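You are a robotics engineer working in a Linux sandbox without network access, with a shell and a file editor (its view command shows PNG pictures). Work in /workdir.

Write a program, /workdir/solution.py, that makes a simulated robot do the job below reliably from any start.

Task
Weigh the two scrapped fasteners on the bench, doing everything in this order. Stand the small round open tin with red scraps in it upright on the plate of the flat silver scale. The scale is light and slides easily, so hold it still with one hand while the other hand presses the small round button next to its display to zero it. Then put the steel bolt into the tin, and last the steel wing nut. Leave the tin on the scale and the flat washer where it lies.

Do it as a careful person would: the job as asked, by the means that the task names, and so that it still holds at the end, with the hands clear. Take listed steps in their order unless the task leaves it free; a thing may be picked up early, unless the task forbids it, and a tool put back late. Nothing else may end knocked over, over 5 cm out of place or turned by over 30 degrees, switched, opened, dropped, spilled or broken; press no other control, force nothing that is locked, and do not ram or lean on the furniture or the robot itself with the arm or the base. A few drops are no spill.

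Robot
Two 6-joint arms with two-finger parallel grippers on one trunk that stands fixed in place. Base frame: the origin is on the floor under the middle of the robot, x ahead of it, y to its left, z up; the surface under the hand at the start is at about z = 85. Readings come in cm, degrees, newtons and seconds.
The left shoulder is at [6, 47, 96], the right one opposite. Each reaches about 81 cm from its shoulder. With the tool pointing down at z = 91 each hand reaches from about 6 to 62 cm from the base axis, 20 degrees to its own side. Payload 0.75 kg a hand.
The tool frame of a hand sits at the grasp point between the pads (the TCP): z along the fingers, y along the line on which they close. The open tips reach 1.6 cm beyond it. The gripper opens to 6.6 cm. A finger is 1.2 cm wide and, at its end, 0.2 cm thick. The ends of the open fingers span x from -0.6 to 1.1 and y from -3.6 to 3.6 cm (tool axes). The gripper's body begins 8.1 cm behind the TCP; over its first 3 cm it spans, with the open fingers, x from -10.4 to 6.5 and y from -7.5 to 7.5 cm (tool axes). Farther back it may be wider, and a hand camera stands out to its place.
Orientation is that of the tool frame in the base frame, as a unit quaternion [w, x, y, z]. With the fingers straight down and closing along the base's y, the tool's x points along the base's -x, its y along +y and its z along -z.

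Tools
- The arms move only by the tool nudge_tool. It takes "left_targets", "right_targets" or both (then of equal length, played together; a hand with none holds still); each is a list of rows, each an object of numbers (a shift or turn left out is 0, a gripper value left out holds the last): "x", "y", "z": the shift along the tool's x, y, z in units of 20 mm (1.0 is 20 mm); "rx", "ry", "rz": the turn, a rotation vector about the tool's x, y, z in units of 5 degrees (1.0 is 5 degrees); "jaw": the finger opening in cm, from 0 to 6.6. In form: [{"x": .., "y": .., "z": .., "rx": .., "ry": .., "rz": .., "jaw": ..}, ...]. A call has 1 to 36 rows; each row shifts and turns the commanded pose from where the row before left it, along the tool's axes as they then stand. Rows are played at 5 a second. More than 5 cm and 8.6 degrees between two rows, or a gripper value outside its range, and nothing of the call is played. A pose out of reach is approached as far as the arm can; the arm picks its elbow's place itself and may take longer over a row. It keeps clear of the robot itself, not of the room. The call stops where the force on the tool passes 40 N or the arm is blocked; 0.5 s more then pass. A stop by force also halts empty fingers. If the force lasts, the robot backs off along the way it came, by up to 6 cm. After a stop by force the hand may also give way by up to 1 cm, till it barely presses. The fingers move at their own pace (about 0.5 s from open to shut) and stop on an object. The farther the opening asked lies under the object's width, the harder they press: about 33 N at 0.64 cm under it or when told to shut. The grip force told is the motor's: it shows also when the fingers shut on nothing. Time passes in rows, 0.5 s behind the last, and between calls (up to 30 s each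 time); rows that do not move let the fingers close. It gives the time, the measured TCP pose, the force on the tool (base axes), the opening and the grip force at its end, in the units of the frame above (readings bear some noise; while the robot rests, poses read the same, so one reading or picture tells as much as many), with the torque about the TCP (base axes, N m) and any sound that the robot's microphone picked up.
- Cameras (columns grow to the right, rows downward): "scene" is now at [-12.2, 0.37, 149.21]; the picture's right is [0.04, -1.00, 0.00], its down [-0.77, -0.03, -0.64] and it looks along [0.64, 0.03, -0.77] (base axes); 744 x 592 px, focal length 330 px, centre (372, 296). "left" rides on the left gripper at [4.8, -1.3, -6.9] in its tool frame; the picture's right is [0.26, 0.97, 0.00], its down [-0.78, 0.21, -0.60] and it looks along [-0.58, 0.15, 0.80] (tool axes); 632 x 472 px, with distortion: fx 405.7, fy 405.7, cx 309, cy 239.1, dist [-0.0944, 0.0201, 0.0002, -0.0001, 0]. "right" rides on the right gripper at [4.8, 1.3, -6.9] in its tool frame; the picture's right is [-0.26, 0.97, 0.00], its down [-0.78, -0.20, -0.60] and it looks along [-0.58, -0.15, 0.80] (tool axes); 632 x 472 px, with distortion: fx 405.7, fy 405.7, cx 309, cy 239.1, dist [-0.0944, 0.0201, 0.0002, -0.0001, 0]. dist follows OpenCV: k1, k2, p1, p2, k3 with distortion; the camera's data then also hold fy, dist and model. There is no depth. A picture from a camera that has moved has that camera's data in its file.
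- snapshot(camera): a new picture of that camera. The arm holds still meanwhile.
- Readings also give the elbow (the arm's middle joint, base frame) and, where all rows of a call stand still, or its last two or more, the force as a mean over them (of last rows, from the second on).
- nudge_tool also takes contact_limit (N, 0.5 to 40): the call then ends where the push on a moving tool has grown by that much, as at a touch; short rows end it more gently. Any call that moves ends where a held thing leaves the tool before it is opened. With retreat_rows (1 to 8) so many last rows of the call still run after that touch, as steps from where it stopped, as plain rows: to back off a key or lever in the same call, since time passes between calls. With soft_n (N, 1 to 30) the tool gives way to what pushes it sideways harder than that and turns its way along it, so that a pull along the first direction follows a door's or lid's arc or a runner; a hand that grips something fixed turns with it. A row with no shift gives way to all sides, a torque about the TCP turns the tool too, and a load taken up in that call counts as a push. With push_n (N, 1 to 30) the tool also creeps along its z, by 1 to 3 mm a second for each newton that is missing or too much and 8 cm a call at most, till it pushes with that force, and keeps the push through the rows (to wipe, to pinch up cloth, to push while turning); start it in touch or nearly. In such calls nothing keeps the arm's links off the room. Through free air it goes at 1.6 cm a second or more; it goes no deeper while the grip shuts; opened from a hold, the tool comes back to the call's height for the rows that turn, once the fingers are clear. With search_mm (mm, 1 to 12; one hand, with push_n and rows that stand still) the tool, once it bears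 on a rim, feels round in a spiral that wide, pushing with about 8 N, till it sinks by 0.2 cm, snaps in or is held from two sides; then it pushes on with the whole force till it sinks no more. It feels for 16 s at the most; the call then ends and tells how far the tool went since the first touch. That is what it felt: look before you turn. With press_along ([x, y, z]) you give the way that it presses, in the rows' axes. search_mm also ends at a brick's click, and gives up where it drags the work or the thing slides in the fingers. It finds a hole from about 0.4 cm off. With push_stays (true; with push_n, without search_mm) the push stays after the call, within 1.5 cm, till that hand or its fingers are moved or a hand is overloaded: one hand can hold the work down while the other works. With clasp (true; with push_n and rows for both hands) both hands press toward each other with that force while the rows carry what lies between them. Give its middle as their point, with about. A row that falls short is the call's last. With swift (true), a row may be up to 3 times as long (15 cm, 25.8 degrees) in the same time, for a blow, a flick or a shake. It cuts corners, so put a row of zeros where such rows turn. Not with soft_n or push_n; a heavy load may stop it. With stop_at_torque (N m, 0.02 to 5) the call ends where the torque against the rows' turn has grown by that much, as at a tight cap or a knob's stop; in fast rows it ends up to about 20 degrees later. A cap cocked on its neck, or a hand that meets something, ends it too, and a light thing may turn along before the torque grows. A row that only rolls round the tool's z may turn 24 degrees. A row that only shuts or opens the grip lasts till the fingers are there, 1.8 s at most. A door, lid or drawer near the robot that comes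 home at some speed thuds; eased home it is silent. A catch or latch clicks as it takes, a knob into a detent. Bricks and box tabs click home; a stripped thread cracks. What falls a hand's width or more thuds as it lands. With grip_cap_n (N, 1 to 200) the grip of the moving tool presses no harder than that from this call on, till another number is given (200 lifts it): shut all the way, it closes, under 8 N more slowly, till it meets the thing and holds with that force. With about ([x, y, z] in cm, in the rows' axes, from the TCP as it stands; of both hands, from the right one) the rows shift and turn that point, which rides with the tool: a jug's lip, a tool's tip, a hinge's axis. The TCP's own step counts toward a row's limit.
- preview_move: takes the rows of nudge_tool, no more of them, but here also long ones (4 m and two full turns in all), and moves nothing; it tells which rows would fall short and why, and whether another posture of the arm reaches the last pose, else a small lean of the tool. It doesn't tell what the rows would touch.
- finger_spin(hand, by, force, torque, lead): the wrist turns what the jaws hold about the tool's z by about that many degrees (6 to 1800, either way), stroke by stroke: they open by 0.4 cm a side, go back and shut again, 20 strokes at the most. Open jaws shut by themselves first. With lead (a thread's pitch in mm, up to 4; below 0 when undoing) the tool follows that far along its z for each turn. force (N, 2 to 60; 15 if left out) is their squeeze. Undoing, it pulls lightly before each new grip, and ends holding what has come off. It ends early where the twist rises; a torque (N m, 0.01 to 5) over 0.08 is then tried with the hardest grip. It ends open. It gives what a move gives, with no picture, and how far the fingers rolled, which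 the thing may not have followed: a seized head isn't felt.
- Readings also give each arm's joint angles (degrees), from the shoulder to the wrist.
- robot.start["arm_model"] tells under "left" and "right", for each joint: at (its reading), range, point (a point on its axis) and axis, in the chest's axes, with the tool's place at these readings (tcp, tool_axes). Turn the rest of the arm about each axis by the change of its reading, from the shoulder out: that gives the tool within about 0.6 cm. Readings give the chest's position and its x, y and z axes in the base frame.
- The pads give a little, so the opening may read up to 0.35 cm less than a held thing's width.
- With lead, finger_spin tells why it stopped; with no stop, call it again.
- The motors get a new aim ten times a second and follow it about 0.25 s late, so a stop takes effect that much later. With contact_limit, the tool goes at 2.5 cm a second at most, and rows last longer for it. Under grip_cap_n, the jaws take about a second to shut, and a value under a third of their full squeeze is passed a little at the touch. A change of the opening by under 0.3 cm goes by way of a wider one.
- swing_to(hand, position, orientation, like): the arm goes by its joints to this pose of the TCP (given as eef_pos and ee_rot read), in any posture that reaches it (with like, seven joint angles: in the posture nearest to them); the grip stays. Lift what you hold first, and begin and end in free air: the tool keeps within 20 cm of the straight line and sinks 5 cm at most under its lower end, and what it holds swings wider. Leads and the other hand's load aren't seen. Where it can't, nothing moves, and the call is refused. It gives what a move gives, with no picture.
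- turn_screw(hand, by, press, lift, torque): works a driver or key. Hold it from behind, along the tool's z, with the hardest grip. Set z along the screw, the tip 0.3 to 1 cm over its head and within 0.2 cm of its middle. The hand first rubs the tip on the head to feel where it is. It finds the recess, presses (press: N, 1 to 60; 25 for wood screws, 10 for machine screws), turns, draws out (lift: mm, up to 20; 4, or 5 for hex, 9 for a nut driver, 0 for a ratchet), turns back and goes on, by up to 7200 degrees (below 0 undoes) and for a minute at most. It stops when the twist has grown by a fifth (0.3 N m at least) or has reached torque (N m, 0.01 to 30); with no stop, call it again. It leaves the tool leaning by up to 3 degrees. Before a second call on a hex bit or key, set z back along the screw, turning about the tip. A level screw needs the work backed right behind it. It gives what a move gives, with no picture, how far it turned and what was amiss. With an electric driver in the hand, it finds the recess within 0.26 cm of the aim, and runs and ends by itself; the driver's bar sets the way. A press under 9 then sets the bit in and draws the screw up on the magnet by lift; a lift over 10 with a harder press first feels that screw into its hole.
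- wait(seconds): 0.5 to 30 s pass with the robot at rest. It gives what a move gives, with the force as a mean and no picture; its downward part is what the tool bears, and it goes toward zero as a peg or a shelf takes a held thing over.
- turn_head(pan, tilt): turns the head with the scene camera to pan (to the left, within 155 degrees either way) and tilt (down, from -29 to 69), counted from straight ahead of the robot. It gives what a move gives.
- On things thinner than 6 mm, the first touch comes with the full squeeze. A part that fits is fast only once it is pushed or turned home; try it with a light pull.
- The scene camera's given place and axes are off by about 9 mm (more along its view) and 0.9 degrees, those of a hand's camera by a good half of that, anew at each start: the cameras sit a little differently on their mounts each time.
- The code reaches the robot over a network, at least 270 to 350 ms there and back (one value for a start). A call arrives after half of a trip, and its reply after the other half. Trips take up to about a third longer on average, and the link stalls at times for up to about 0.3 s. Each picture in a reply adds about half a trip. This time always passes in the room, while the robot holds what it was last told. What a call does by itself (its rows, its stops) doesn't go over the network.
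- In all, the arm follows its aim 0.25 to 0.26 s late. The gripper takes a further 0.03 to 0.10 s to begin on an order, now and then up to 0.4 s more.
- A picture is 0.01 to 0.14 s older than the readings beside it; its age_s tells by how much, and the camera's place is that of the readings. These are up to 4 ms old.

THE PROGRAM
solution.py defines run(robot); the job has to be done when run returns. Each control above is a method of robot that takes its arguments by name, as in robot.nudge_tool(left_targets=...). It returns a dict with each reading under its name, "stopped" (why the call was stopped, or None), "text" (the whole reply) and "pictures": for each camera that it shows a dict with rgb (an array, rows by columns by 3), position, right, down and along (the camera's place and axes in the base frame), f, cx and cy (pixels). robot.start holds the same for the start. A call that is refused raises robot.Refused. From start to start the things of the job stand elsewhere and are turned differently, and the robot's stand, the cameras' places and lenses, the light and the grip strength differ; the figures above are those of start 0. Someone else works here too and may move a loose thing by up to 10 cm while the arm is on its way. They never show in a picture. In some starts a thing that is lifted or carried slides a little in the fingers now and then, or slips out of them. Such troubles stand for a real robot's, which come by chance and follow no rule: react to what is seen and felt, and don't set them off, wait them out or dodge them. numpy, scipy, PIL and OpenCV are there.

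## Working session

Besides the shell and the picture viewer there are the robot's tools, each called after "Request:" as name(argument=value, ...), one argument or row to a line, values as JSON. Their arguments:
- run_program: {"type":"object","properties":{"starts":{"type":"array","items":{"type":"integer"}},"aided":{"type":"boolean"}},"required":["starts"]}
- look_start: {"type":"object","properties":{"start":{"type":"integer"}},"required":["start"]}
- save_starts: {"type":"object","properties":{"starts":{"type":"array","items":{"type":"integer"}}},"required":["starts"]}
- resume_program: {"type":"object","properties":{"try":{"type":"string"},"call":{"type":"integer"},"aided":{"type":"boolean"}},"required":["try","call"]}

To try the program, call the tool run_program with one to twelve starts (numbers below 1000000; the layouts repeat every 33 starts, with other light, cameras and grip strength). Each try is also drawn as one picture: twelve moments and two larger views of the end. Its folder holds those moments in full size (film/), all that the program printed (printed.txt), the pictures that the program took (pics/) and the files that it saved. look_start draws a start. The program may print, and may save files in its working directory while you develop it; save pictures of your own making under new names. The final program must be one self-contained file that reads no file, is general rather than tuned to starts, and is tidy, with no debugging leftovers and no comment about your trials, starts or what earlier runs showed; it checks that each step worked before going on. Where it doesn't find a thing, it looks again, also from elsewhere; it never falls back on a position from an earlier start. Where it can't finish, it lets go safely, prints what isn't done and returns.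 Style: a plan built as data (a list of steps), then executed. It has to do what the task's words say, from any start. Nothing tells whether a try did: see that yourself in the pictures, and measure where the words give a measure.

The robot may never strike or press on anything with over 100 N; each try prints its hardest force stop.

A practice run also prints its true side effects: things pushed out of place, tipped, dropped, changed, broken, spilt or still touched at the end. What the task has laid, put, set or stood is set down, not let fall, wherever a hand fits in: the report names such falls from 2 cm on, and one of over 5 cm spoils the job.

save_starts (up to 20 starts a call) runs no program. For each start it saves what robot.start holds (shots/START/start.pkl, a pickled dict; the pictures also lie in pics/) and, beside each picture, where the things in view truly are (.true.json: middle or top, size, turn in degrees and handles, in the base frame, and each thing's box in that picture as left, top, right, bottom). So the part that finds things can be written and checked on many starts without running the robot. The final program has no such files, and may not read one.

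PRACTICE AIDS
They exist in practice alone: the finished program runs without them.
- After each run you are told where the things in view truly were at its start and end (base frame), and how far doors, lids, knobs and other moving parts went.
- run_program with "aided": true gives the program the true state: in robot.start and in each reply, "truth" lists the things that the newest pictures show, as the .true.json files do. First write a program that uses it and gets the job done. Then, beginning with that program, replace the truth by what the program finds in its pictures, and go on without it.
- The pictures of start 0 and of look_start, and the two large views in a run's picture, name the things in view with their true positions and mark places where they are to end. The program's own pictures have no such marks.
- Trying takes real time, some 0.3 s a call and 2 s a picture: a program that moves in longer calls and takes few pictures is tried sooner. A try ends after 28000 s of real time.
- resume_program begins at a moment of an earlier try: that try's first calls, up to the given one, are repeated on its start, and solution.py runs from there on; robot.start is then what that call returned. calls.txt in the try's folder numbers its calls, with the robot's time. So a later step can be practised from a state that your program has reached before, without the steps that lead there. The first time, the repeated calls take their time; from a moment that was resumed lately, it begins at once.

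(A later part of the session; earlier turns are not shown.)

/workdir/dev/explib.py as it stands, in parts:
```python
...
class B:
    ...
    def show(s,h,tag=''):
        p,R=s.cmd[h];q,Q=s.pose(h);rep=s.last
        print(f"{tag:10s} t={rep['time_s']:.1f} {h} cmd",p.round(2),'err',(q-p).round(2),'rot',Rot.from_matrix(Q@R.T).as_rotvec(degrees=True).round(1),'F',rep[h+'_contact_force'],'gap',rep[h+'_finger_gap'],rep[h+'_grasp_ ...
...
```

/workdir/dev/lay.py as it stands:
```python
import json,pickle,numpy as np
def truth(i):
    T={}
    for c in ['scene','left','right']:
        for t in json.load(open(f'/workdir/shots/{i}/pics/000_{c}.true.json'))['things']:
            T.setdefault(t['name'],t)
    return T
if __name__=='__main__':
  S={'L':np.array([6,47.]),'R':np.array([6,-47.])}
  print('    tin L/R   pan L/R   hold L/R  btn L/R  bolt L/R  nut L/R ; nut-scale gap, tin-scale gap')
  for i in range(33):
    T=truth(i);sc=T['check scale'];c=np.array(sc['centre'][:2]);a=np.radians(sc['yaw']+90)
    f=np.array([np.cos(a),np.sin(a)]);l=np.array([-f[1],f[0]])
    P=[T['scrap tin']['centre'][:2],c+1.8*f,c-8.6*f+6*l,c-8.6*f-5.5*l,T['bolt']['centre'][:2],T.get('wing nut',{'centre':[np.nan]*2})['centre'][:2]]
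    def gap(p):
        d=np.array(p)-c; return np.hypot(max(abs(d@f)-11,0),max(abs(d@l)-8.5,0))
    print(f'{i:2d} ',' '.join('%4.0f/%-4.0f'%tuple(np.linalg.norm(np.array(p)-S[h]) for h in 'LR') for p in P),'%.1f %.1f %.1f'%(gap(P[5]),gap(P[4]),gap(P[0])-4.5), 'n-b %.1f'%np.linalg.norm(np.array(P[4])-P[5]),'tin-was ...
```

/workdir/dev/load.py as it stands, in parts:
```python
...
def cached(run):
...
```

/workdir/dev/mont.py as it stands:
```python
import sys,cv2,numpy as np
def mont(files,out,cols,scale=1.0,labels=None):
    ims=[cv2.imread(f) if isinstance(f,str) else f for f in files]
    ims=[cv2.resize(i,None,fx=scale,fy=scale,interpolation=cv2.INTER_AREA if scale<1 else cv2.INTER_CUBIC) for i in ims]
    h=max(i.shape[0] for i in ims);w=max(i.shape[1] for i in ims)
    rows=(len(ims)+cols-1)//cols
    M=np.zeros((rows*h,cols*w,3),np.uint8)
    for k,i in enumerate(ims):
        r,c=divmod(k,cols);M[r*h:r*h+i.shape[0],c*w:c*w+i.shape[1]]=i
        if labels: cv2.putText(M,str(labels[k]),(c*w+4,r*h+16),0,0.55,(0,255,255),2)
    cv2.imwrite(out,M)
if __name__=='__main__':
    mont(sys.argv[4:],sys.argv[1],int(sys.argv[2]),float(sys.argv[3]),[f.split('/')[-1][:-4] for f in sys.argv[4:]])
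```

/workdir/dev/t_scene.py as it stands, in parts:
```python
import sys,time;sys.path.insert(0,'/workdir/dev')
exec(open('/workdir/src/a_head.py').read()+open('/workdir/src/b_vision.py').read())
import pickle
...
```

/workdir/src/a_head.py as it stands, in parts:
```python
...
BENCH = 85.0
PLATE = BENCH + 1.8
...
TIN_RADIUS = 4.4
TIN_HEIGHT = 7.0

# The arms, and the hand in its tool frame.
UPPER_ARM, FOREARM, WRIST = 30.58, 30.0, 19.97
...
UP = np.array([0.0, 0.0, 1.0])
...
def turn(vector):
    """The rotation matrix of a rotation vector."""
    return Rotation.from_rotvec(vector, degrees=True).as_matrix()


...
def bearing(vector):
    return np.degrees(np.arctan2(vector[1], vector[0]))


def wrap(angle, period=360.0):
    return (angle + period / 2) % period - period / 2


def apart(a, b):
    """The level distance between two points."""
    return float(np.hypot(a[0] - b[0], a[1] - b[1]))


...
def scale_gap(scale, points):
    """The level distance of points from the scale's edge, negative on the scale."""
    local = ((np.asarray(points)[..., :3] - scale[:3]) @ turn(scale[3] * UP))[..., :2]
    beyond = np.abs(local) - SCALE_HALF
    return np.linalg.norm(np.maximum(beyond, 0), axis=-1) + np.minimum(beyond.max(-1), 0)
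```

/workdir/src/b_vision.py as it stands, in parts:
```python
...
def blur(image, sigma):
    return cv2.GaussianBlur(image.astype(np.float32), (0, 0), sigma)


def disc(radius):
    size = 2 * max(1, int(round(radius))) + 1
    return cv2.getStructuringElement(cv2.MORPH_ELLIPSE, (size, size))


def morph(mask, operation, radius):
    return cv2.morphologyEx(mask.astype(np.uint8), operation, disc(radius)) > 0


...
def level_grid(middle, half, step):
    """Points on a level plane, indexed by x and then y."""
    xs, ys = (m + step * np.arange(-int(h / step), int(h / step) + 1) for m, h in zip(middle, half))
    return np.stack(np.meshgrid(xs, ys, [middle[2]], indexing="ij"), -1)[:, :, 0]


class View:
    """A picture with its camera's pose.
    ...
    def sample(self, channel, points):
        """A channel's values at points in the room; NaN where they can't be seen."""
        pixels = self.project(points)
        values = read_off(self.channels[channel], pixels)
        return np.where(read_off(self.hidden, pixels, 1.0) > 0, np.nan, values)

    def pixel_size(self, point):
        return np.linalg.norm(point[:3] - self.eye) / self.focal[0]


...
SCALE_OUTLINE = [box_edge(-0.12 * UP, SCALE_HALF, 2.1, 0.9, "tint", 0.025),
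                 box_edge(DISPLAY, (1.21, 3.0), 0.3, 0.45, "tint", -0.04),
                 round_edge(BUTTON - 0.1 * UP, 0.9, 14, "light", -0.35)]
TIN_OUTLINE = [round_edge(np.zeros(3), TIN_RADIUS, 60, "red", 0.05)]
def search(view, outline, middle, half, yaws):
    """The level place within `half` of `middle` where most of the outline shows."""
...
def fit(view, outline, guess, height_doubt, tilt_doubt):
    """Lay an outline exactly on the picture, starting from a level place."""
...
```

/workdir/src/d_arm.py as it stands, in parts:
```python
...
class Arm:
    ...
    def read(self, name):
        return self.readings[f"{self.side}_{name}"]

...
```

View /workdir/dev/a.png

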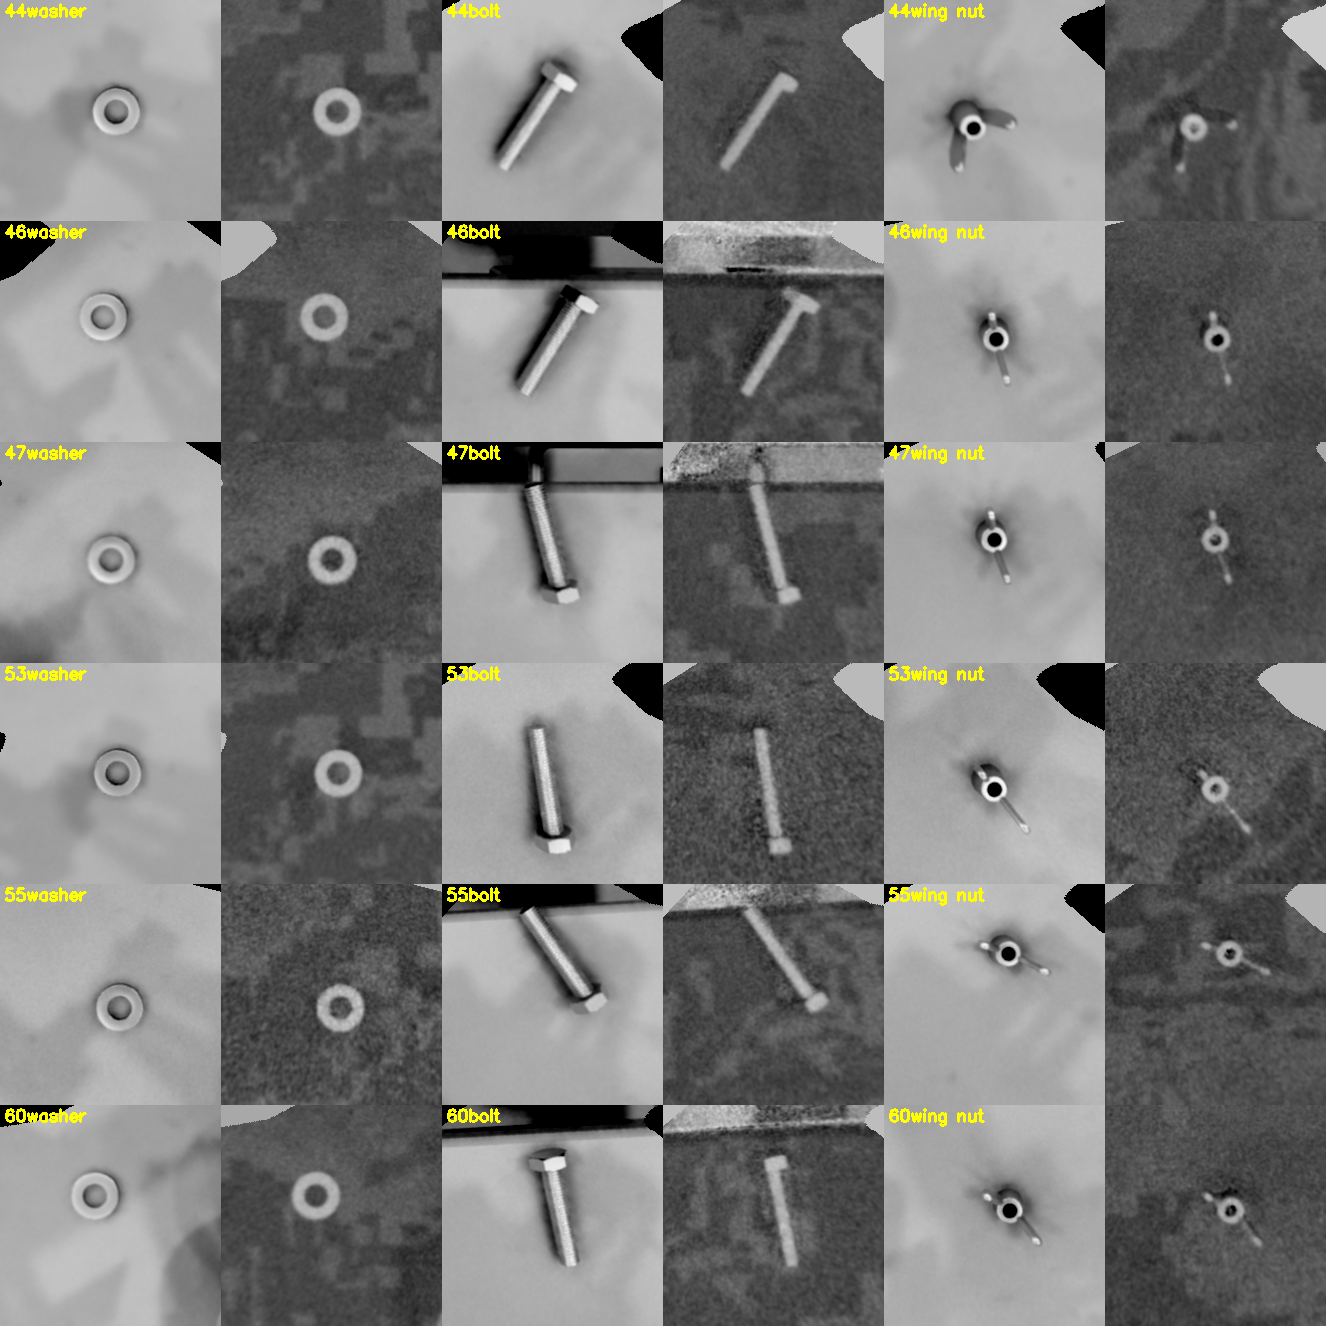

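View /workdir/dev/b.png

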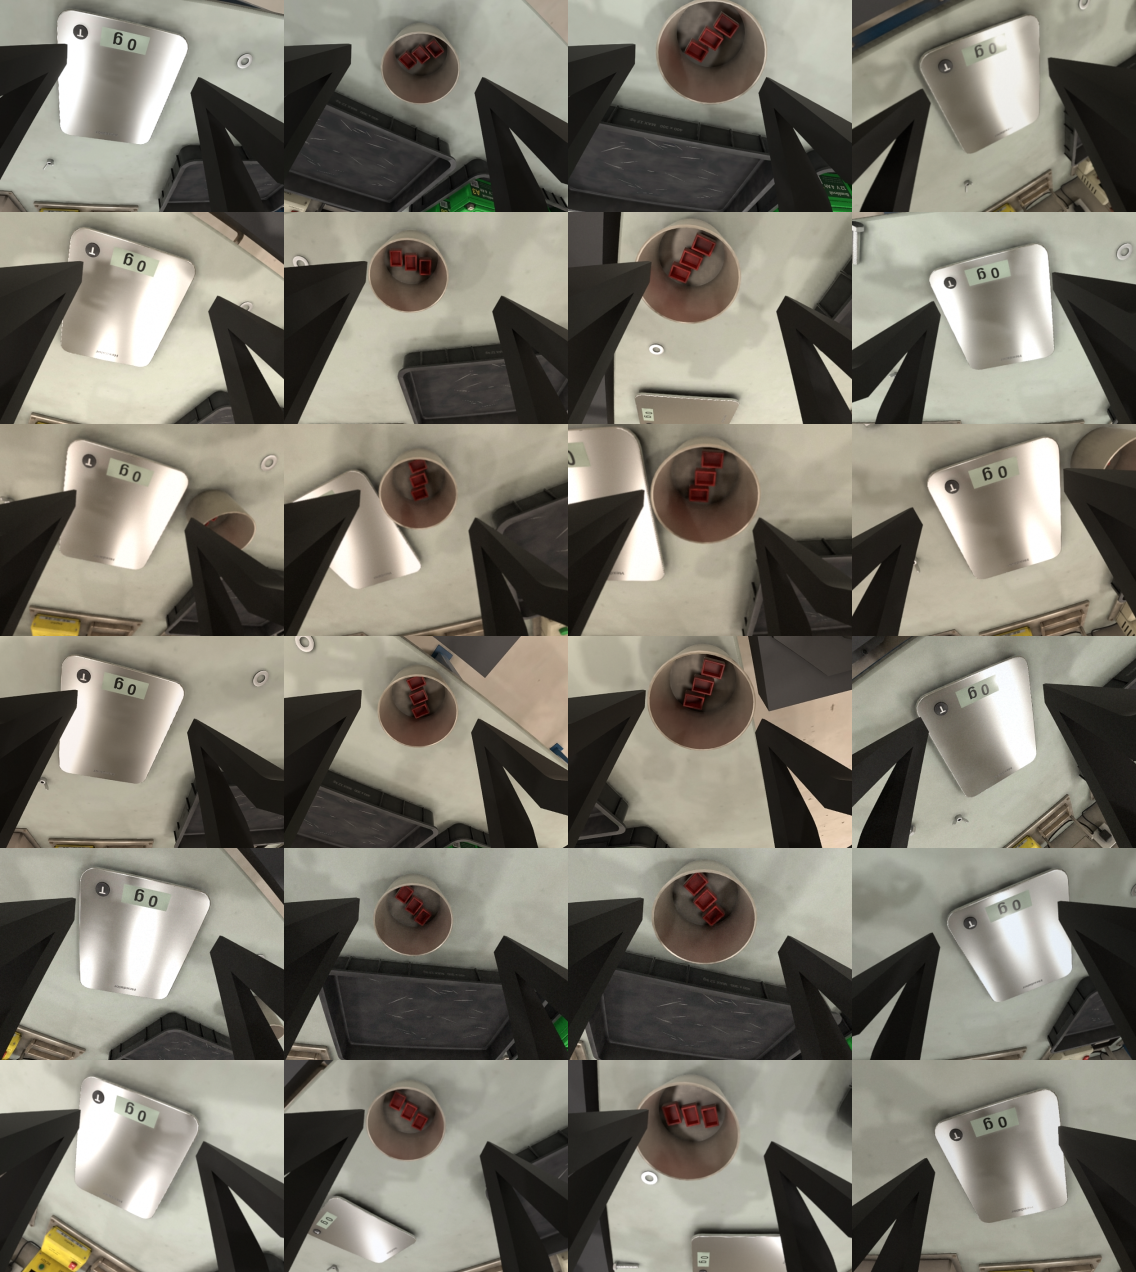

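```bash
cd /workdir; cat > src/c_parts.py <<'EOF'
def crossing(view, points, z):
    """Where the sight lines to these points pass a height."""
    return view.eye + (points - view.eye) * (z - view.eye[2]) / (points[..., 2:] - view.eye[2])


def behind_tin(view, tin, points):
    """Whether the tin stands on these points or hides them from the camera."""
    return np.any([np.linalg.norm((crossing(view, points, z) - tin[:3])[..., :2], axis=-1) < TIN_RADIUS + 0.8
                   for z in np.linspace(tin[2] - TIN_HEIGHT, tin[2], 6)], 0)


def patches(mask):
    count, labels = cv2.connectedComponents(mask.astype(np.uint8))
    return (labels == label for label in range(1, count))


def open_bench(view, grid, step, scale, tin):
    """Where on a level grid the bench shows, with the small things on it."""
    light, tint = view.sample("light", grid), view.sample("tint", grid)
    covered = (np.isnan(light) | behind_tin(view, tin, grid) | (scale_gap(scale, crossing(view, grid, BENCH)) < 1.3)
               | (scale_gap(scale, crossing(view, grid, PLATE)) < 0.9))
    if covered.mean() > 0.9:
        return np.zeros_like(covered)
    tint = masked_blur(tint, ~covered, 0.5 / step)
    bright = ~covered & (light > np.percentile(light[~covered], 85) - 0.7)
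    bench = morph(bright & (np.abs(tint - np.percentile(tint[bright], 30)) < 0.016), cv2.MORPH_OPEN, 1.0 / step)
    outline = np.zeros(bench.shape, np.uint8)
    if bench.any():
        cv2.fillConvexPoly(outline, cv2.convexHull(cv2.findNonZero(bench.astype(np.uint8))), 1)
    free = morph(outline, cv2.MORPH_ERODE, 0.5 / step) & ~covered
    for patch in patches(morph(free & ~bench, cv2.MORPH_OPEN, 0.8 / step)):
        if np.ptp(grid[patch], axis=0).max() > 9:
            free &= ~morph(patch, cv2.MORPH_DILATE, 1.2 / step)
    return free


def open_plate(view, grid, step, scale, tin):
    """Where on a level grid the bare top of the scale shows."""
    local = (crossing(view, grid, PLATE) - scale[:3]) @ turn(scale[3] * UP)
    controls = (local[..., 0] < -6.9) & (local[..., 1] < 3.5) & (local[..., 1] > -7.0)
    return (np.isfinite(view.sample("light", grid)) & (scale_gap(scale, crossing(view, grid, PLATE)) < -0.7)
            & ~controls & ~behind_tin(view, tin, grid))


Blob = namedtuple("Blob", "place length width shade contrast")


def spot_blobs(view, middle, half, surface, scale, tin):
    """Small things that lie on the bench or the scale, by their sharp contrast to a smooth ground."""
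    middle = np.r_[middle[:2], surface + PART_HEIGHT]
    grain = max(0.15, 1.6 * view.pixel_size(middle))
    step = grain / 2.5
    grid = level_grid(middle, half, step)
    free = (open_bench if surface == BENCH else open_plate)(view, grid, step, scale, tin)
    light = view.sample("light", grid)
    ripple = np.where(free, light - masked_blur(light, free, 2.5), 0)
    detail = np.sqrt(blur(ripple ** 2, 1.7))
    blobs = []
    for patch in patches(morph(free & (detail > 0.03), cv2.MORPH_CLOSE, 0.4 / step)):
        contrast = detail[patch].max()
        core = patch & (detail > min(0.35 * contrast, 0.05))
        if contrast > 0.06 and core.sum() * step ** 2 > 0.8:
            points = grid[core][:, :2]
            axes = np.linalg.eigh(np.cov(points.T))[1]
            low, high = np.percentile(points @ axes, [0.5, 99.5], axis=0)
            ground = np.median(light[morph(patch, cv2.MORPH_DILATE, 1.0 / step) & free])
            place = np.r_[axes @ (low + high) / 2, middle[2], bearing(axes[:, 1])]
            blobs.append(Blob(place, *(high - low)[::-1], np.nanmean(light[core]) - ground, contrast))
    return blobs


EOF
python - <<'EOF'
p='/workdir/src/b_vision.py';s=open(p).read()
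s=s.replace('''def disc(radius):''','''def masked_blur(image, mask, sigma):
    return blur(np.where(mask, image, 0), sigma) / (blur(mask, sigma) + 1e-6)


def disc(radius):''')
open(p,'w').write(s)
p='/workdir/src/a_head.py';s=open(p).read()
s=s.replace("TIN_HEIGHT = 7.0\n","TIN_HEIGHT = 7.0\nPART_HEIGHT = 0.8\n")
open(p,'w').write(s)
EOF
cat > dev/t_scene2.py <<'EOF'
exec(open('/workdir/dev/load.py').read())
from lay import truth
def scenes():
    for i in range(33):
        s=pickle.load(open(f'shots/{i}/start.pkl','rb'));v=View(s['pictures']['scene'])
        lvl=np.percentile(v.grey,80);v.hidden=morph(morph(v.grey<.36*lvl,cv2.MORPH_OPEN,5),cv2.MORPH_DILATE,2).astype(np.float32)
        yield i,v,truth(i)
    for run in sorted(glob.glob('/workdir/runs/007_*')):
        for tag,side,v,T,rgb in cached(run):
            if tag=='scene':yield run[-2:],v,T;break
S={n:[] for n in('bolt','wing nut','washer')};tt=0
for i,v,T in scenes():
    sc=fit(v,SCALE_OUTLINE,search(v,SCALE_OUTLINE,[44,3,PLATE],(24,50),range(-90,91,6)),.1,.5).place
    tin=fit(v,TIN_OUTLINE,search(v,TIN_OUTLINE,[40,3,92],(26,62),[0]),.1,.5).place
    t0=time.time();B=spot_blobs(v,[43,3],(27,65),BENCH,sc,tin);tt=max(tt,time.time()-t0);out=[];got=set()
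    for b in B:
        nm=[n for n in S if n in T and apart(T[n]['centre'],b.place)<4]
        if nm:S[nm[0]].append(b[1:]);got.add(nm[0])
        else:out.append('%d,%d L%.1f W%.1f s%.2f p%.2f'%(*b.place[:2],*b[1:]))
    out=['MISS '+n for n in S if n not in got]+out
    if out:print(i,' | '.join(out)[:200])
for n in S:print(n,len(S[n]),np.percentile(S[n],[0,10,90,100],axis=0).T.round(2).tolist())
print(tt)
EOF
python dev/t_scene2.py
cat > dev/t_look2.py <<'EOF'
exec(open('/workdir/dev/load.py').read())
for run in sorted(glob.glob('/workdir/runs/007_*')):
    for tag,side,v,T,rgb in cached(run):
        n=tag[:-3]
        if n in('bolt','wing nut','washer'):
            sc=T['check scale'];scale=np.r_[sc['centre'][:2],PLATE,sc['yaw']+90];tin=np.r_[T['scrap tin']['centre'][:2],92,0];t0=time.time()
            B=spot_blobs(v,T[n]['centre'],(8,8),BENCH,scale,tin)
            print(run[-2:],tag[:4],tag[-2:],' | '.join('%.1f,%.1f y%d L%.1f W%.1f s%.2f p%.2f'%(*(b.place[:2]-T[n]['centre'][:2]),wrap(b.place[3]-T[n]['yaw'],180),*b[1:]) for b in B))
print(time.time()-t0)
EOF
python dev/t_look2.py
```

```text
0 MISS washer | 19,-37 L44.9 W2.0 s-0.39 p0.15 | 20,32 L55.1 W4.1 s-0.32 p0.17 | 26,-61 L10.9 W0.5 s-0.05 p0.09 | 36,-61 L6.1 W0.5 s-0.05 p0.09 | 43,-61 L5.9 W0.5 s-0.04 p0.08 | 51,-15 L13.3 W5.6 s-0.65
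1 24,66 L9.7 W3.2 s-0.30 p0.23 | 21,5 L105.5 W1.7 s-0.24 p0.21 | 35,48 L3.1 W1.8 s-0.45 p0.45 | 45,51 L3.4 W1.7 s-0.06 p0.10 | 55,-51 L20.1 W0.7 s-0.08 p0.14 | 52,34 L1.4 W0.8 s-0.07 p0.06 | 61,16 L16.4
2 18,8 L115.3 W1.6 s-0.32 p0.18 | 55,-51 L25.1 W0.9 s-0.13 p0.24 | 51,-13 L10.9 W5.4 s-0.72 p0.51 | 47,-24 L2.8 W2.2 s-0.31 p0.42 | 48,28 L3.4 W3.1 s-0.40 p0.38 | 52,16 L11.4 W5.4 s-0.77 p0.50 | 51,35 L
3 24,7 L117.9 W2.2 s-0.19 p0.10 | 48,-53 L6.0 W0.8 s-0.05 p0.09 | 49,-24 L4.6 W4.7 s-0.43 p0.39 | 49,-13 L3.6 W2.5 s-0.37 p0.50 | 55,-53 L4.9 W0.8 s-0.10 p0.15 | 55,7 L2.5 W1.6 s-0.28 p0.35 | 57,20 L5.7
4 19,11 L111.5 W1.8 s-0.25 p0.22 | 22,12 L5.2 W0.7 s-0.09 p0.06 | 28,-55 L4.4 W0.6 s-0.07 p0.12 | 34,30 L2.9 W0.9 s-0.11 p0.06 | 50,-13 L4.3 W3.9 s-0.41 p0.49 | 49,-2 L2.6 W1.9 s-0.17 p0.48 | 61,28 L15.
5 19,5 L120.5 W1.6 s-0.32 p0.19 | 29,-58 L6.9 W0.5 s-0.05 p0.09 | 46,51 L1.1 W0.8 s-0.39 p0.18 | 54,-18 L9.4 W5.5 s-0.70 p0.39 | 56,26 L12.1 W6.7 s-0.18 p0.37 | 51,49 L4.5 W3.4 s0.09 p0.16 | 51,32 L2.3 
6 20,-1 L100.6 W0.6 s-0.08 p0.10 | 33,-54 L6.2 W0.6 s-0.05 p0.14 | 40,-54 L2.1 W0.6 s-0.12 p0.15 | 48,-54 L4.3 W0.6 s-0.06 p0.09 | 48,30 L3.7 W1.0 s-0.17 p0.06 | 50,4 L4.5 W3.3 s-0.47 p0.50 | 49,15 L2.9
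7 21,6 L120.5 W1.8 s-0.31 p0.19 | 50,66 L1.4 W1.0 s-0.40 p0.22 | 54,-7 L3.1 W1.3 s-0.22 p0.33 | 56,-18 L4.8 W4.1 s-0.44 p0.40 | 63,29 L11.3 W2.1 s-0.30 p0.23 | 62,21 L8.7 W4.7 s-0.56 p0.44 | 65,-13 L8.9
8 MISS washer | 21,33 L55.8 W3.4 s-0.33 p0.21 | 20,-29 L53.0 W1.2 s-0.20 p0.17 | 48,-57 L40.5 W1.2 s-0.18 p0.31 | 52,-11 L6.4 W3.9 s-0.50 p0.48 | 51,20 L4.7 W3.9 s-0.46 p0.40 | 56,8 L12.9 W5.5 s-0.70 p0
9 20,3 L114.7 W1.7 s-0.31 p0.18 | 48,-55 L40.0 W1.1 s-0.20 p0.28 | 45,59 L1.4 W0.9 s-0.27 p0.20 | 46,34 L1.6 W1.0 s-0.53 p0.18 | 52,21 L4.6 W3.6 s-0.47 p0.34 | 54,9 L6.6 W3.9 s-0.54 p0.43 | 62,-22 L14.1
10 20,1 L116.1 W1.7 s-0.30 p0.18 | 31,-58 L5.5 W0.6 s-0.09 p0.14 | 39,-58 L5.5 W0.6 s-0.10 p0.16 | 54,-58 L20.2 W1.0 s-0.19 p0.33 | 47,48 L6.8 W5.3 s-0.19 p0.18 | 56,5 L11.6 W5.8 s-0.74 p0.52 | 58,21 L15
11 18,8 L116.6 W1.7 s-0.34 p0.18 | 32,-53 L2.9 W0.5 s-0.06 p0.07 | 39,-53 L4.5 W0.8 s-0.14 p0.24 | 56,-53 L24.8 W1.1 s-0.24 p0.37 | 49,55 L6.8 W1.2 s0.01 p0.09
12 18,45 L43.1 W1.8 s-0.35 p0.18 | 19,-19 L70.0 W1.2 s-0.21 p0.19 | 32,-57 L5.8 W0.6 s-0.05 p0.06 | 52,-57 L30.9 W1.0 s-0.14 p0.23 | 61,29 L16.1 W2.0 s-0.24 p0.19
13 MISS bolt | 20,7 L111.0 W5.7 s-0.28 p0.32 | 35,-52 L2.8 W0.5 s-0.03 p0.06 | 44,-51 L6.0 W0.6 s-0.04 p0.10 | 45,53 L6.4 W5.9 s-0.14 p0.14 | 43,42 L1.5 W0.7 s-0.12 p0.07 | 46,26 L3.5 W3.4 s-0.41 p0.41 |
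14 MISS bolt | 20,-26 L48.8 W6.6 s-0.13 p0.19 | 19,5 L7.6 W1.4 s-0.27 p0.21 | 19,12 L2.6 W1.4 s-0.29 p0.19 | 19,41 L42.1 W1.9 s-0.35 p0.18 | 49,23 L4.9 W3.8 s-0.38 p0.37 | 52,-19 L4.7 W4.1 s-0.36 p0.38 |
15 MISS wing nut | 23,5 L122.7 W2.2 s-0.22 p0.09 | 30,-57 L5.8 W0.9 s-0.05 p0.09 | 37,-57 L5.5 W0.9 s-0.16 p0.19 | 51,-57 L19.3 W1.4 s-0.25 p0.30 | 47,-25 L4.4 W4.1 s-0.47 p0.37 | 60,10 L21.5 W9.4 s-0.71
16 18,46 L41.6 W1.9 s-0.36 p0.19 | 18,-17 L68.3 W1.3 s-0.22 p0.22 | 29,-53 L2.8 W0.6 s-0.08 p0.14 | 36,-53 L2.8 W0.9 s-0.12 p0.27 | 45,-53 L10.5 W0.7 s-0.11 p0.23 | 57,34 L22.8 W3.4 s-0.37 p0.32 | 61,-52
17 19,46 L43.0 W8.9 s-0.34 p0.29 | 17,67 L2.2 W1.3 s0.07 p0.06 | 18,-18 L72.3 W1.4 s-0.23 p0.20 | 28,-55 L4.4 W0.5 s-0.05 p0.08 | 49,-55 L33.8 W1.1 s-0.15 p0.31 | 42,51 L1.4 W1.1 s-0.30 p0.24 | 50,18 L4.
18 19,-43 L14.0 W0.8 s-0.01 p0.08 | 19,-16 L31.6 W0.7 s-0.18 p0.14 | 20,33 L60.5 W1.8 s-0.27 p0.21 | 47,66 L1.2 W0.9 s-0.25 p0.20 | 57,34 L13.9 W2.9 s-0.33 p0.31 | 58,11 L13.3 W5.9 s-0.71 p0.58 | 54,24 L
19 18,-23 L63.7 W0.7 s-0.13 p0.12 | 18,35 L35.9 W0.7 s-0.10 p0.10 | 26,-56 L5.4 W0.9 s-0.17 p0.26 | 34,-56 L5.4 W0.9 s-0.19 p0.25 | 32,57 L1.5 W0.9 s-0.18 p0.30 | 33,45 L2.7 W1.6 s-0.49 p0.45 | 36,66 L6.
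20 19,60 L15.2 W1.8 s-0.17 p0.08 | 19,35 L24.4 W1.5 s-0.38 p0.18 | 19,-10 L55.7 W1.1 s-0.23 p0.21 | 51,31 L3.1 W1.9 s-0.45 p0.29 | 59,42 L3.4 W2.4 s-0.25 p0.16
21 MISS wing nut | 19,7 L120.2 W1.8 s-0.26 p0.23 | 30,-54 L4.9 W0.6 s-0.03 p0.08 | 55,-14 L13.3 W7.2 s-0.63 p0.49 | 50,-1 L2.6 W1.8 s-0.18 p0.47 | 63,-5 L13.7 W6.3 s-0.70 p0.38 | 66,-23 L7.0 W4.2 s-0.86 
22 19,44 L46.3 W1.9 s-0.38 p0.17 | 37,-52 L3.0 W0.8 s-0.11 p0.20 | 43,-52 L5.6 W0.8 s-0.15 p0.25 | 51,-52 L5.9 W1.0 s-0.19 p0.32 | 51,33 L4.6 W2.7 s-0.43 p0.29 | 62,-51 L12.7 W1.2 s-0.23 p0.36
23 MISS wing nut | 19,45 L44.6 W1.9 s-0.32 p0.22 | 20,-15 L70.9 W1.3 s-0.19 p0.23 | 39,-55 L18.3 W1.1 s-0.14 p0.28 | 46,2 L3.4 W2.3 s-0.15 p0.20 | 53,-55 L5.7 W1.2 s-0.17 p0.28 | 61,-55 L5.5 W1.1 s-0.17 
24 20,11 L112.3 W1.8 s-0.26 p0.22 | 45,66 L1.5 W1.1 s-0.29 p0.29 | 52,-54 L3.9 W0.6 s-0.03 p0.08 | 61,30 L15.6 W2.1 s-0.24 p0.30
25 20,10 L112.7 W1.8 s-0.31 p0.19 | 29,-54 L6.7 W0.7 s-0.08 p0.16 | 41,-54 L10.7 W1.0 s-0.15 p0.27 | 48,59 L4.9 W3.3 s-0.46 p0.21 | 50,-54 L5.5 W0.9 s-0.15 p0.25 | 53,-18 L4.1 W3.8 s-0.42 p0.37 | 54,-6 L
26 21,0 L120.7 W1.8 s-0.39 p0.15 | 48,55 L6.7 W3.1 s-0.41 p0.22 | 47,61 L3.1 W1.1 s-0.13 p0.07 | 55,13 L11.8 W1.7 s-0.27 p0.38 | 57,-9 L12.1 W5.3 s-0.69 p0.46 | 53,-21 L3.9 W3.5 s-0.44 p0.41 | 57,17 L12.
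27 MISS bolt | 19,37 L35.0 W1.9 s-0.41 p0.14 | 22,-25 L69.8 W7.4 s-0.33 p0.25 | 19,14 L5.9 W0.9 s-0.07 p0.08 | 48,-27 L4.2 W3.8 s-0.41 p0.37 | 53,21 L10.1 W2.3 s-0.24 p0.22 | 53,13 L5.4 W4.0 s-0.50 p0.39
28 24,51 L31.8 W2.1 s-0.19 p0.09 | 25,-14 L92.9 W2.7 s-0.19 p0.10 | 53,23 L3.6 W1.9 s-0.39 p0.21 | 58,-4 L10.1 W5.8 s-0.74 p0.31 | 59,48 L1.1 W0.9 s0.06 p0.17 | 69,-29 L2.1 W1.2 s-0.22 p0.36
29 20,-24 L73.5 W2.4 s-0.36 p0.19 | 20,28 L23.0 W1.8 s-0.24 p0.20 | 20,54 L15.7 W1.7 s-0.29 p0.22 | 34,-3 L4.9 W0.9 s-0.10 p0.08 | 50,39 L10.2 W7.5 s-0.14 p0.17 | 48,57 L13.0 W6.0 s-0.49 p0.28 | 49,25 L6
30 24,4 L126.1 W2.4 s-0.20 p0.10 | 48,-60 L36.0 W1.9 s-0.34 p0.46 | 51,66 L1.1 W1.0 s-0.25 p0.21 | 64,28 L8.7 W3.2 s-0.24 p0.26
31 20,3 L115.4 W1.8 s-0.30 p0.21 | 31,-56 L4.9 W0.7 s-0.06 p0.08 | 38,-56 L5.3 W0.7 s-0.09 p0.12 | 45,-56 L5.3 W0.5 s-0.04 p0.07 | 53,-56 L5.3 W0.7 s-0.06 p0.10 | 56,18 L11.3 W6.1 s-0.76 p0.46 | 61,-56 L
32 20,6 L109.9 W1.7 s-0.30 p0.17 | 47,-52 L41.5 W1.2 s-0.19 p0.31 | 48,52 L6.5 W4.6 s-0.12 p0.14 | 48,45 L2.0 W1.7 s-0.49 p0.16 | 57,3 L12.7 W6.0 s-0.69 p0.49 | 53,16 L5.2 W4.0 s-0.50 p0.39 | 62,10 L8.8 
44 19,9 L116.4 W1.8 s-0.29 p0.20 | 44,-53 L6.3 W0.7 s-0.05 p0.10 | 51,-53 L4.9 W0.9 s-0.13 p0.18 | 59,-53 L5.7 W0.8 s-0.13 p0.16 | 66,-53 L4.1 W0.7 s-0.13 p0.15
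46 MISS bolt | MISS wing nut | 24,6 L114.3 W6.1 s-0.36 p0.30 | 35,-53 L13.6 W0.6 s-0.10 p0.14 | 47,-54 L6.0 W0.7 s-0.13 p0.14 | 53,2 L9.7 W1.2 s-0.18 p0.08 | 55,-54 L5.9 W0.7 s-0.15 p0.16 | 55,-21 L3.9 W
47 MISS bolt | 21,5 L120.8 W6.4 s-0.33 p0.26 | 46,-56 L41.2 W1.4 s-0.27 p0.32
53 18,0 L98.7 W1.5 s-0.34 p0.18 | 18,60 L14.1 W1.7 s-0.16 p0.07 | 32,-50 L10.6 W0.6 s-0.05 p0.13 | 49,-50 L19.5 W0.7 s-0.10 p0.17 | 62,-50 L4.1 W0.6 s-0.11 p0.16 | 69,-28 L37.4 W1.6 s-0.12 p0.12
55 MISS bolt | 21,8 L118.2 W5.5 s-0.31 p0.19 | 48,-53 L42.1 W1.7 s-0.24 p0.41
60 MISS bolt | 20,0 L122.3 W7.2 s-0.43 p0.25 | 44,64 L3.1 W2.9 s-0.39 p0.28 | 69,-27 L13.0 W0.9 s-0.18 p0.11 | 69,-49 L20.4 W0.6 s-0.12 p0.09
bolt 32 [[5.94, 6.23, 7.46, 66.4], [1.93, 2.36, 2.98, 5.89], [-0.23, -0.17, -0.08, -0.04], [0.12, 0.15, 0.26, 0.28]]
wing nut 35 [[2.68, 3.62, 5.97, 17.6], [1.87, 2.09, 4.06, 8.91], [-0.53, -0.37, -0.12, -0.08], [0.12, 0.15, 0.33, 0.44]]
washer 38 [[2.25, 2.87, 3.25, 3.79], [0.96, 2.5, 3.11, 3.39], [-0.11, 0.02, 0.09, 0.1], [0.07, 0.09, 0.16, 0.2]]
0.6183507442474365
44 wash 21 -0.1,0.3 y23 L2.7 W2.5 s-0.08 p0.22
44 wash 15 -6.5,1.6 y0 L4.8 W0.4 s-0.11 p0.06 | -0.1,0.1 y-59 L2.7 W2.6 s0.04 p0.26
44 bolt 21 0.2,-1.0 y-2 L5.9 W2.1 s-0.12 p0.17
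44 bolt 15 0.4,-1.1 y1 L6.0 W1.9 s-0.03 p0.18
44 wing 21 0.7,-1.2 y0 L4.0 W2.8 s-0.25 p0.41
44 wing 15 1.5,-1.7 y10 L4.2 W2.4 s-0.25 p0.37
46 wash 21 -0.7,-0.1 y73 L2.7 W2.2 s-0.11 p0.19
46 wash 15 -0.6,-0.4 y-63 L2.7 W2.5 s-0.04 p0.23
46 bolt 21 0.4,-0.0 y-4 L5.9 W2.1 s-0.23 p0.22
46 bolt 15 -0.5,2.0 y-17 L9.7 W4.4 s-0.22 p0.24
46 wing 21 0.8,0.2 y0 L3.8 W1.7 s-0.23 p0.64
46 wing 15 0.9,0.4 y1 L4.0 W1.7 s-0.16 p0.87
47 wash 21 -6.4,-4.1 y-3 L7.7 W0.4 s-0.11 p0.07 | 0.4,0.1 y60 L2.7 W2.5 s-0.05 p0.14
47 wash 15 0.4,0.0 y-67 L2.7 W2.6 s0.04 p0.22
47 bolt 21 -0.3,-0.2 y4 L5.7 W1.7 s-0.20 p0.26
47 bolt 15 -1.7,1.8 y-53 L8.6 W6.2 s-0.21 p0.34
47 wing 21 -0.3,0.0 y2 L3.9 W1.7 s-0.20 p0.36
47 wing 15 -0.3,0.0 y0 L4.1 W1.7 s-0.20 p0.83
53 wash 21 -0.2,0.3 y25 L2.7 W2.4 s-0.13 p0.22
53 wash 15 -6.3,2.0 y-2 L5.2 W0.4 s-0.10 p0.06 | 0.0,0.1 y-75 L2.7 W2.6 s0.02 p0.24
53 bolt 21 0.8,-0.3 y2 L6.7 W1.8 s-0.12 p0.28
53 bolt 15 0.3,-0.1 y1 L6.1 W2.1 s-0.17 p0.22
53 wing 21 1.2,0.4 y0 L4.1 W1.7 s-0.21 p0.47
53 wing 15 1.4,0.7 y2 L4.6 W1.7 s-0.16 p0.46
55 wash 21 0.5,0.4 y27 L2.7 W2.4 s-0.11 p0.23
55 wash 15 0.5,0.5 y-34 L2.7 W2.7 s0.04 p0.28
55 bolt 21 -1.8,0.4 y7 L5.9 W1.6 s-0.21 p0.23
55 bolt 15 -1.4,0.6 y11 L5.7 W1.7 s-0.18 p0.26
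55 wing 21 -2.0,1.0 y3 L3.9 W1.6 s-0.27 p0.77
55 wing 15 -1.8,1.0 y5 L4.2 W1.7 s-0.25 p0.87
60 wash 21 -1.1,-0.6 y-34 L2.7 W2.5 s-0.08 p0.16
60 wash 15 -1.1,-0.5 y-60 L2.7 W2.6 s-0.01 p0.17
60 bolt 21 -0.5,0.2 y0 L6.1 W1.9 s-0.14 p0.30
60 bolt 15 -0.4,0.2 y1 L5.9 W2.2 s-0.16 p0.33
60 wing 21 -0.1,1.1 y2 L3.9 W1.7 s-0.26 p0.65
60 wing 15 
0.062330007553100586
```

```bash
cd /workdir; cat > dev/t_s3.py <<'EOF'
exec(open('/workdir/dev/load.py').read())
ims=[]
for run in ['46','47','53']:
    for tag,side,v,T,rgb in cached('/workdir/runs/007_start'+run):
        if tag=='scene':break
    sc=fit(v,SCALE_OUTLINE,search(v,SCALE_OUTLINE,[44,3,PLATE],(24,50),range(-90,91,6)),.1,.5).place
    tin=fit(v,TIN_OUTLINE,search(v,TIN_OUTLINE,[40,3,92],(26,62),[0]),.1,.5).place
    g=level_grid([43,-15,85.8],(30,48),.13);free=open_bench(v,g,.13,sc,tin)
    l,t=(np.nan_to_num(v.sample(k,g)) for k in('light','tint'))
    a=show(l,3.6,5.5);cs=cv2.findContours(free.astype(np.uint8),cv2.RETR_LIST,cv2.CHAIN_APPROX_NONE)[0];cv2.drawContours(a,cs,-1,(0,0,255),1)
    ims+=[a[::-1,::-1],show(t,np.median(t[free])-.03,np.median(t[free])+.06)[::-1,::-1]]
mont(ims,'/workdir/dev/a.png',2,1)
EOF
python dev/t_s3.py
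```

```text
(no output)
```

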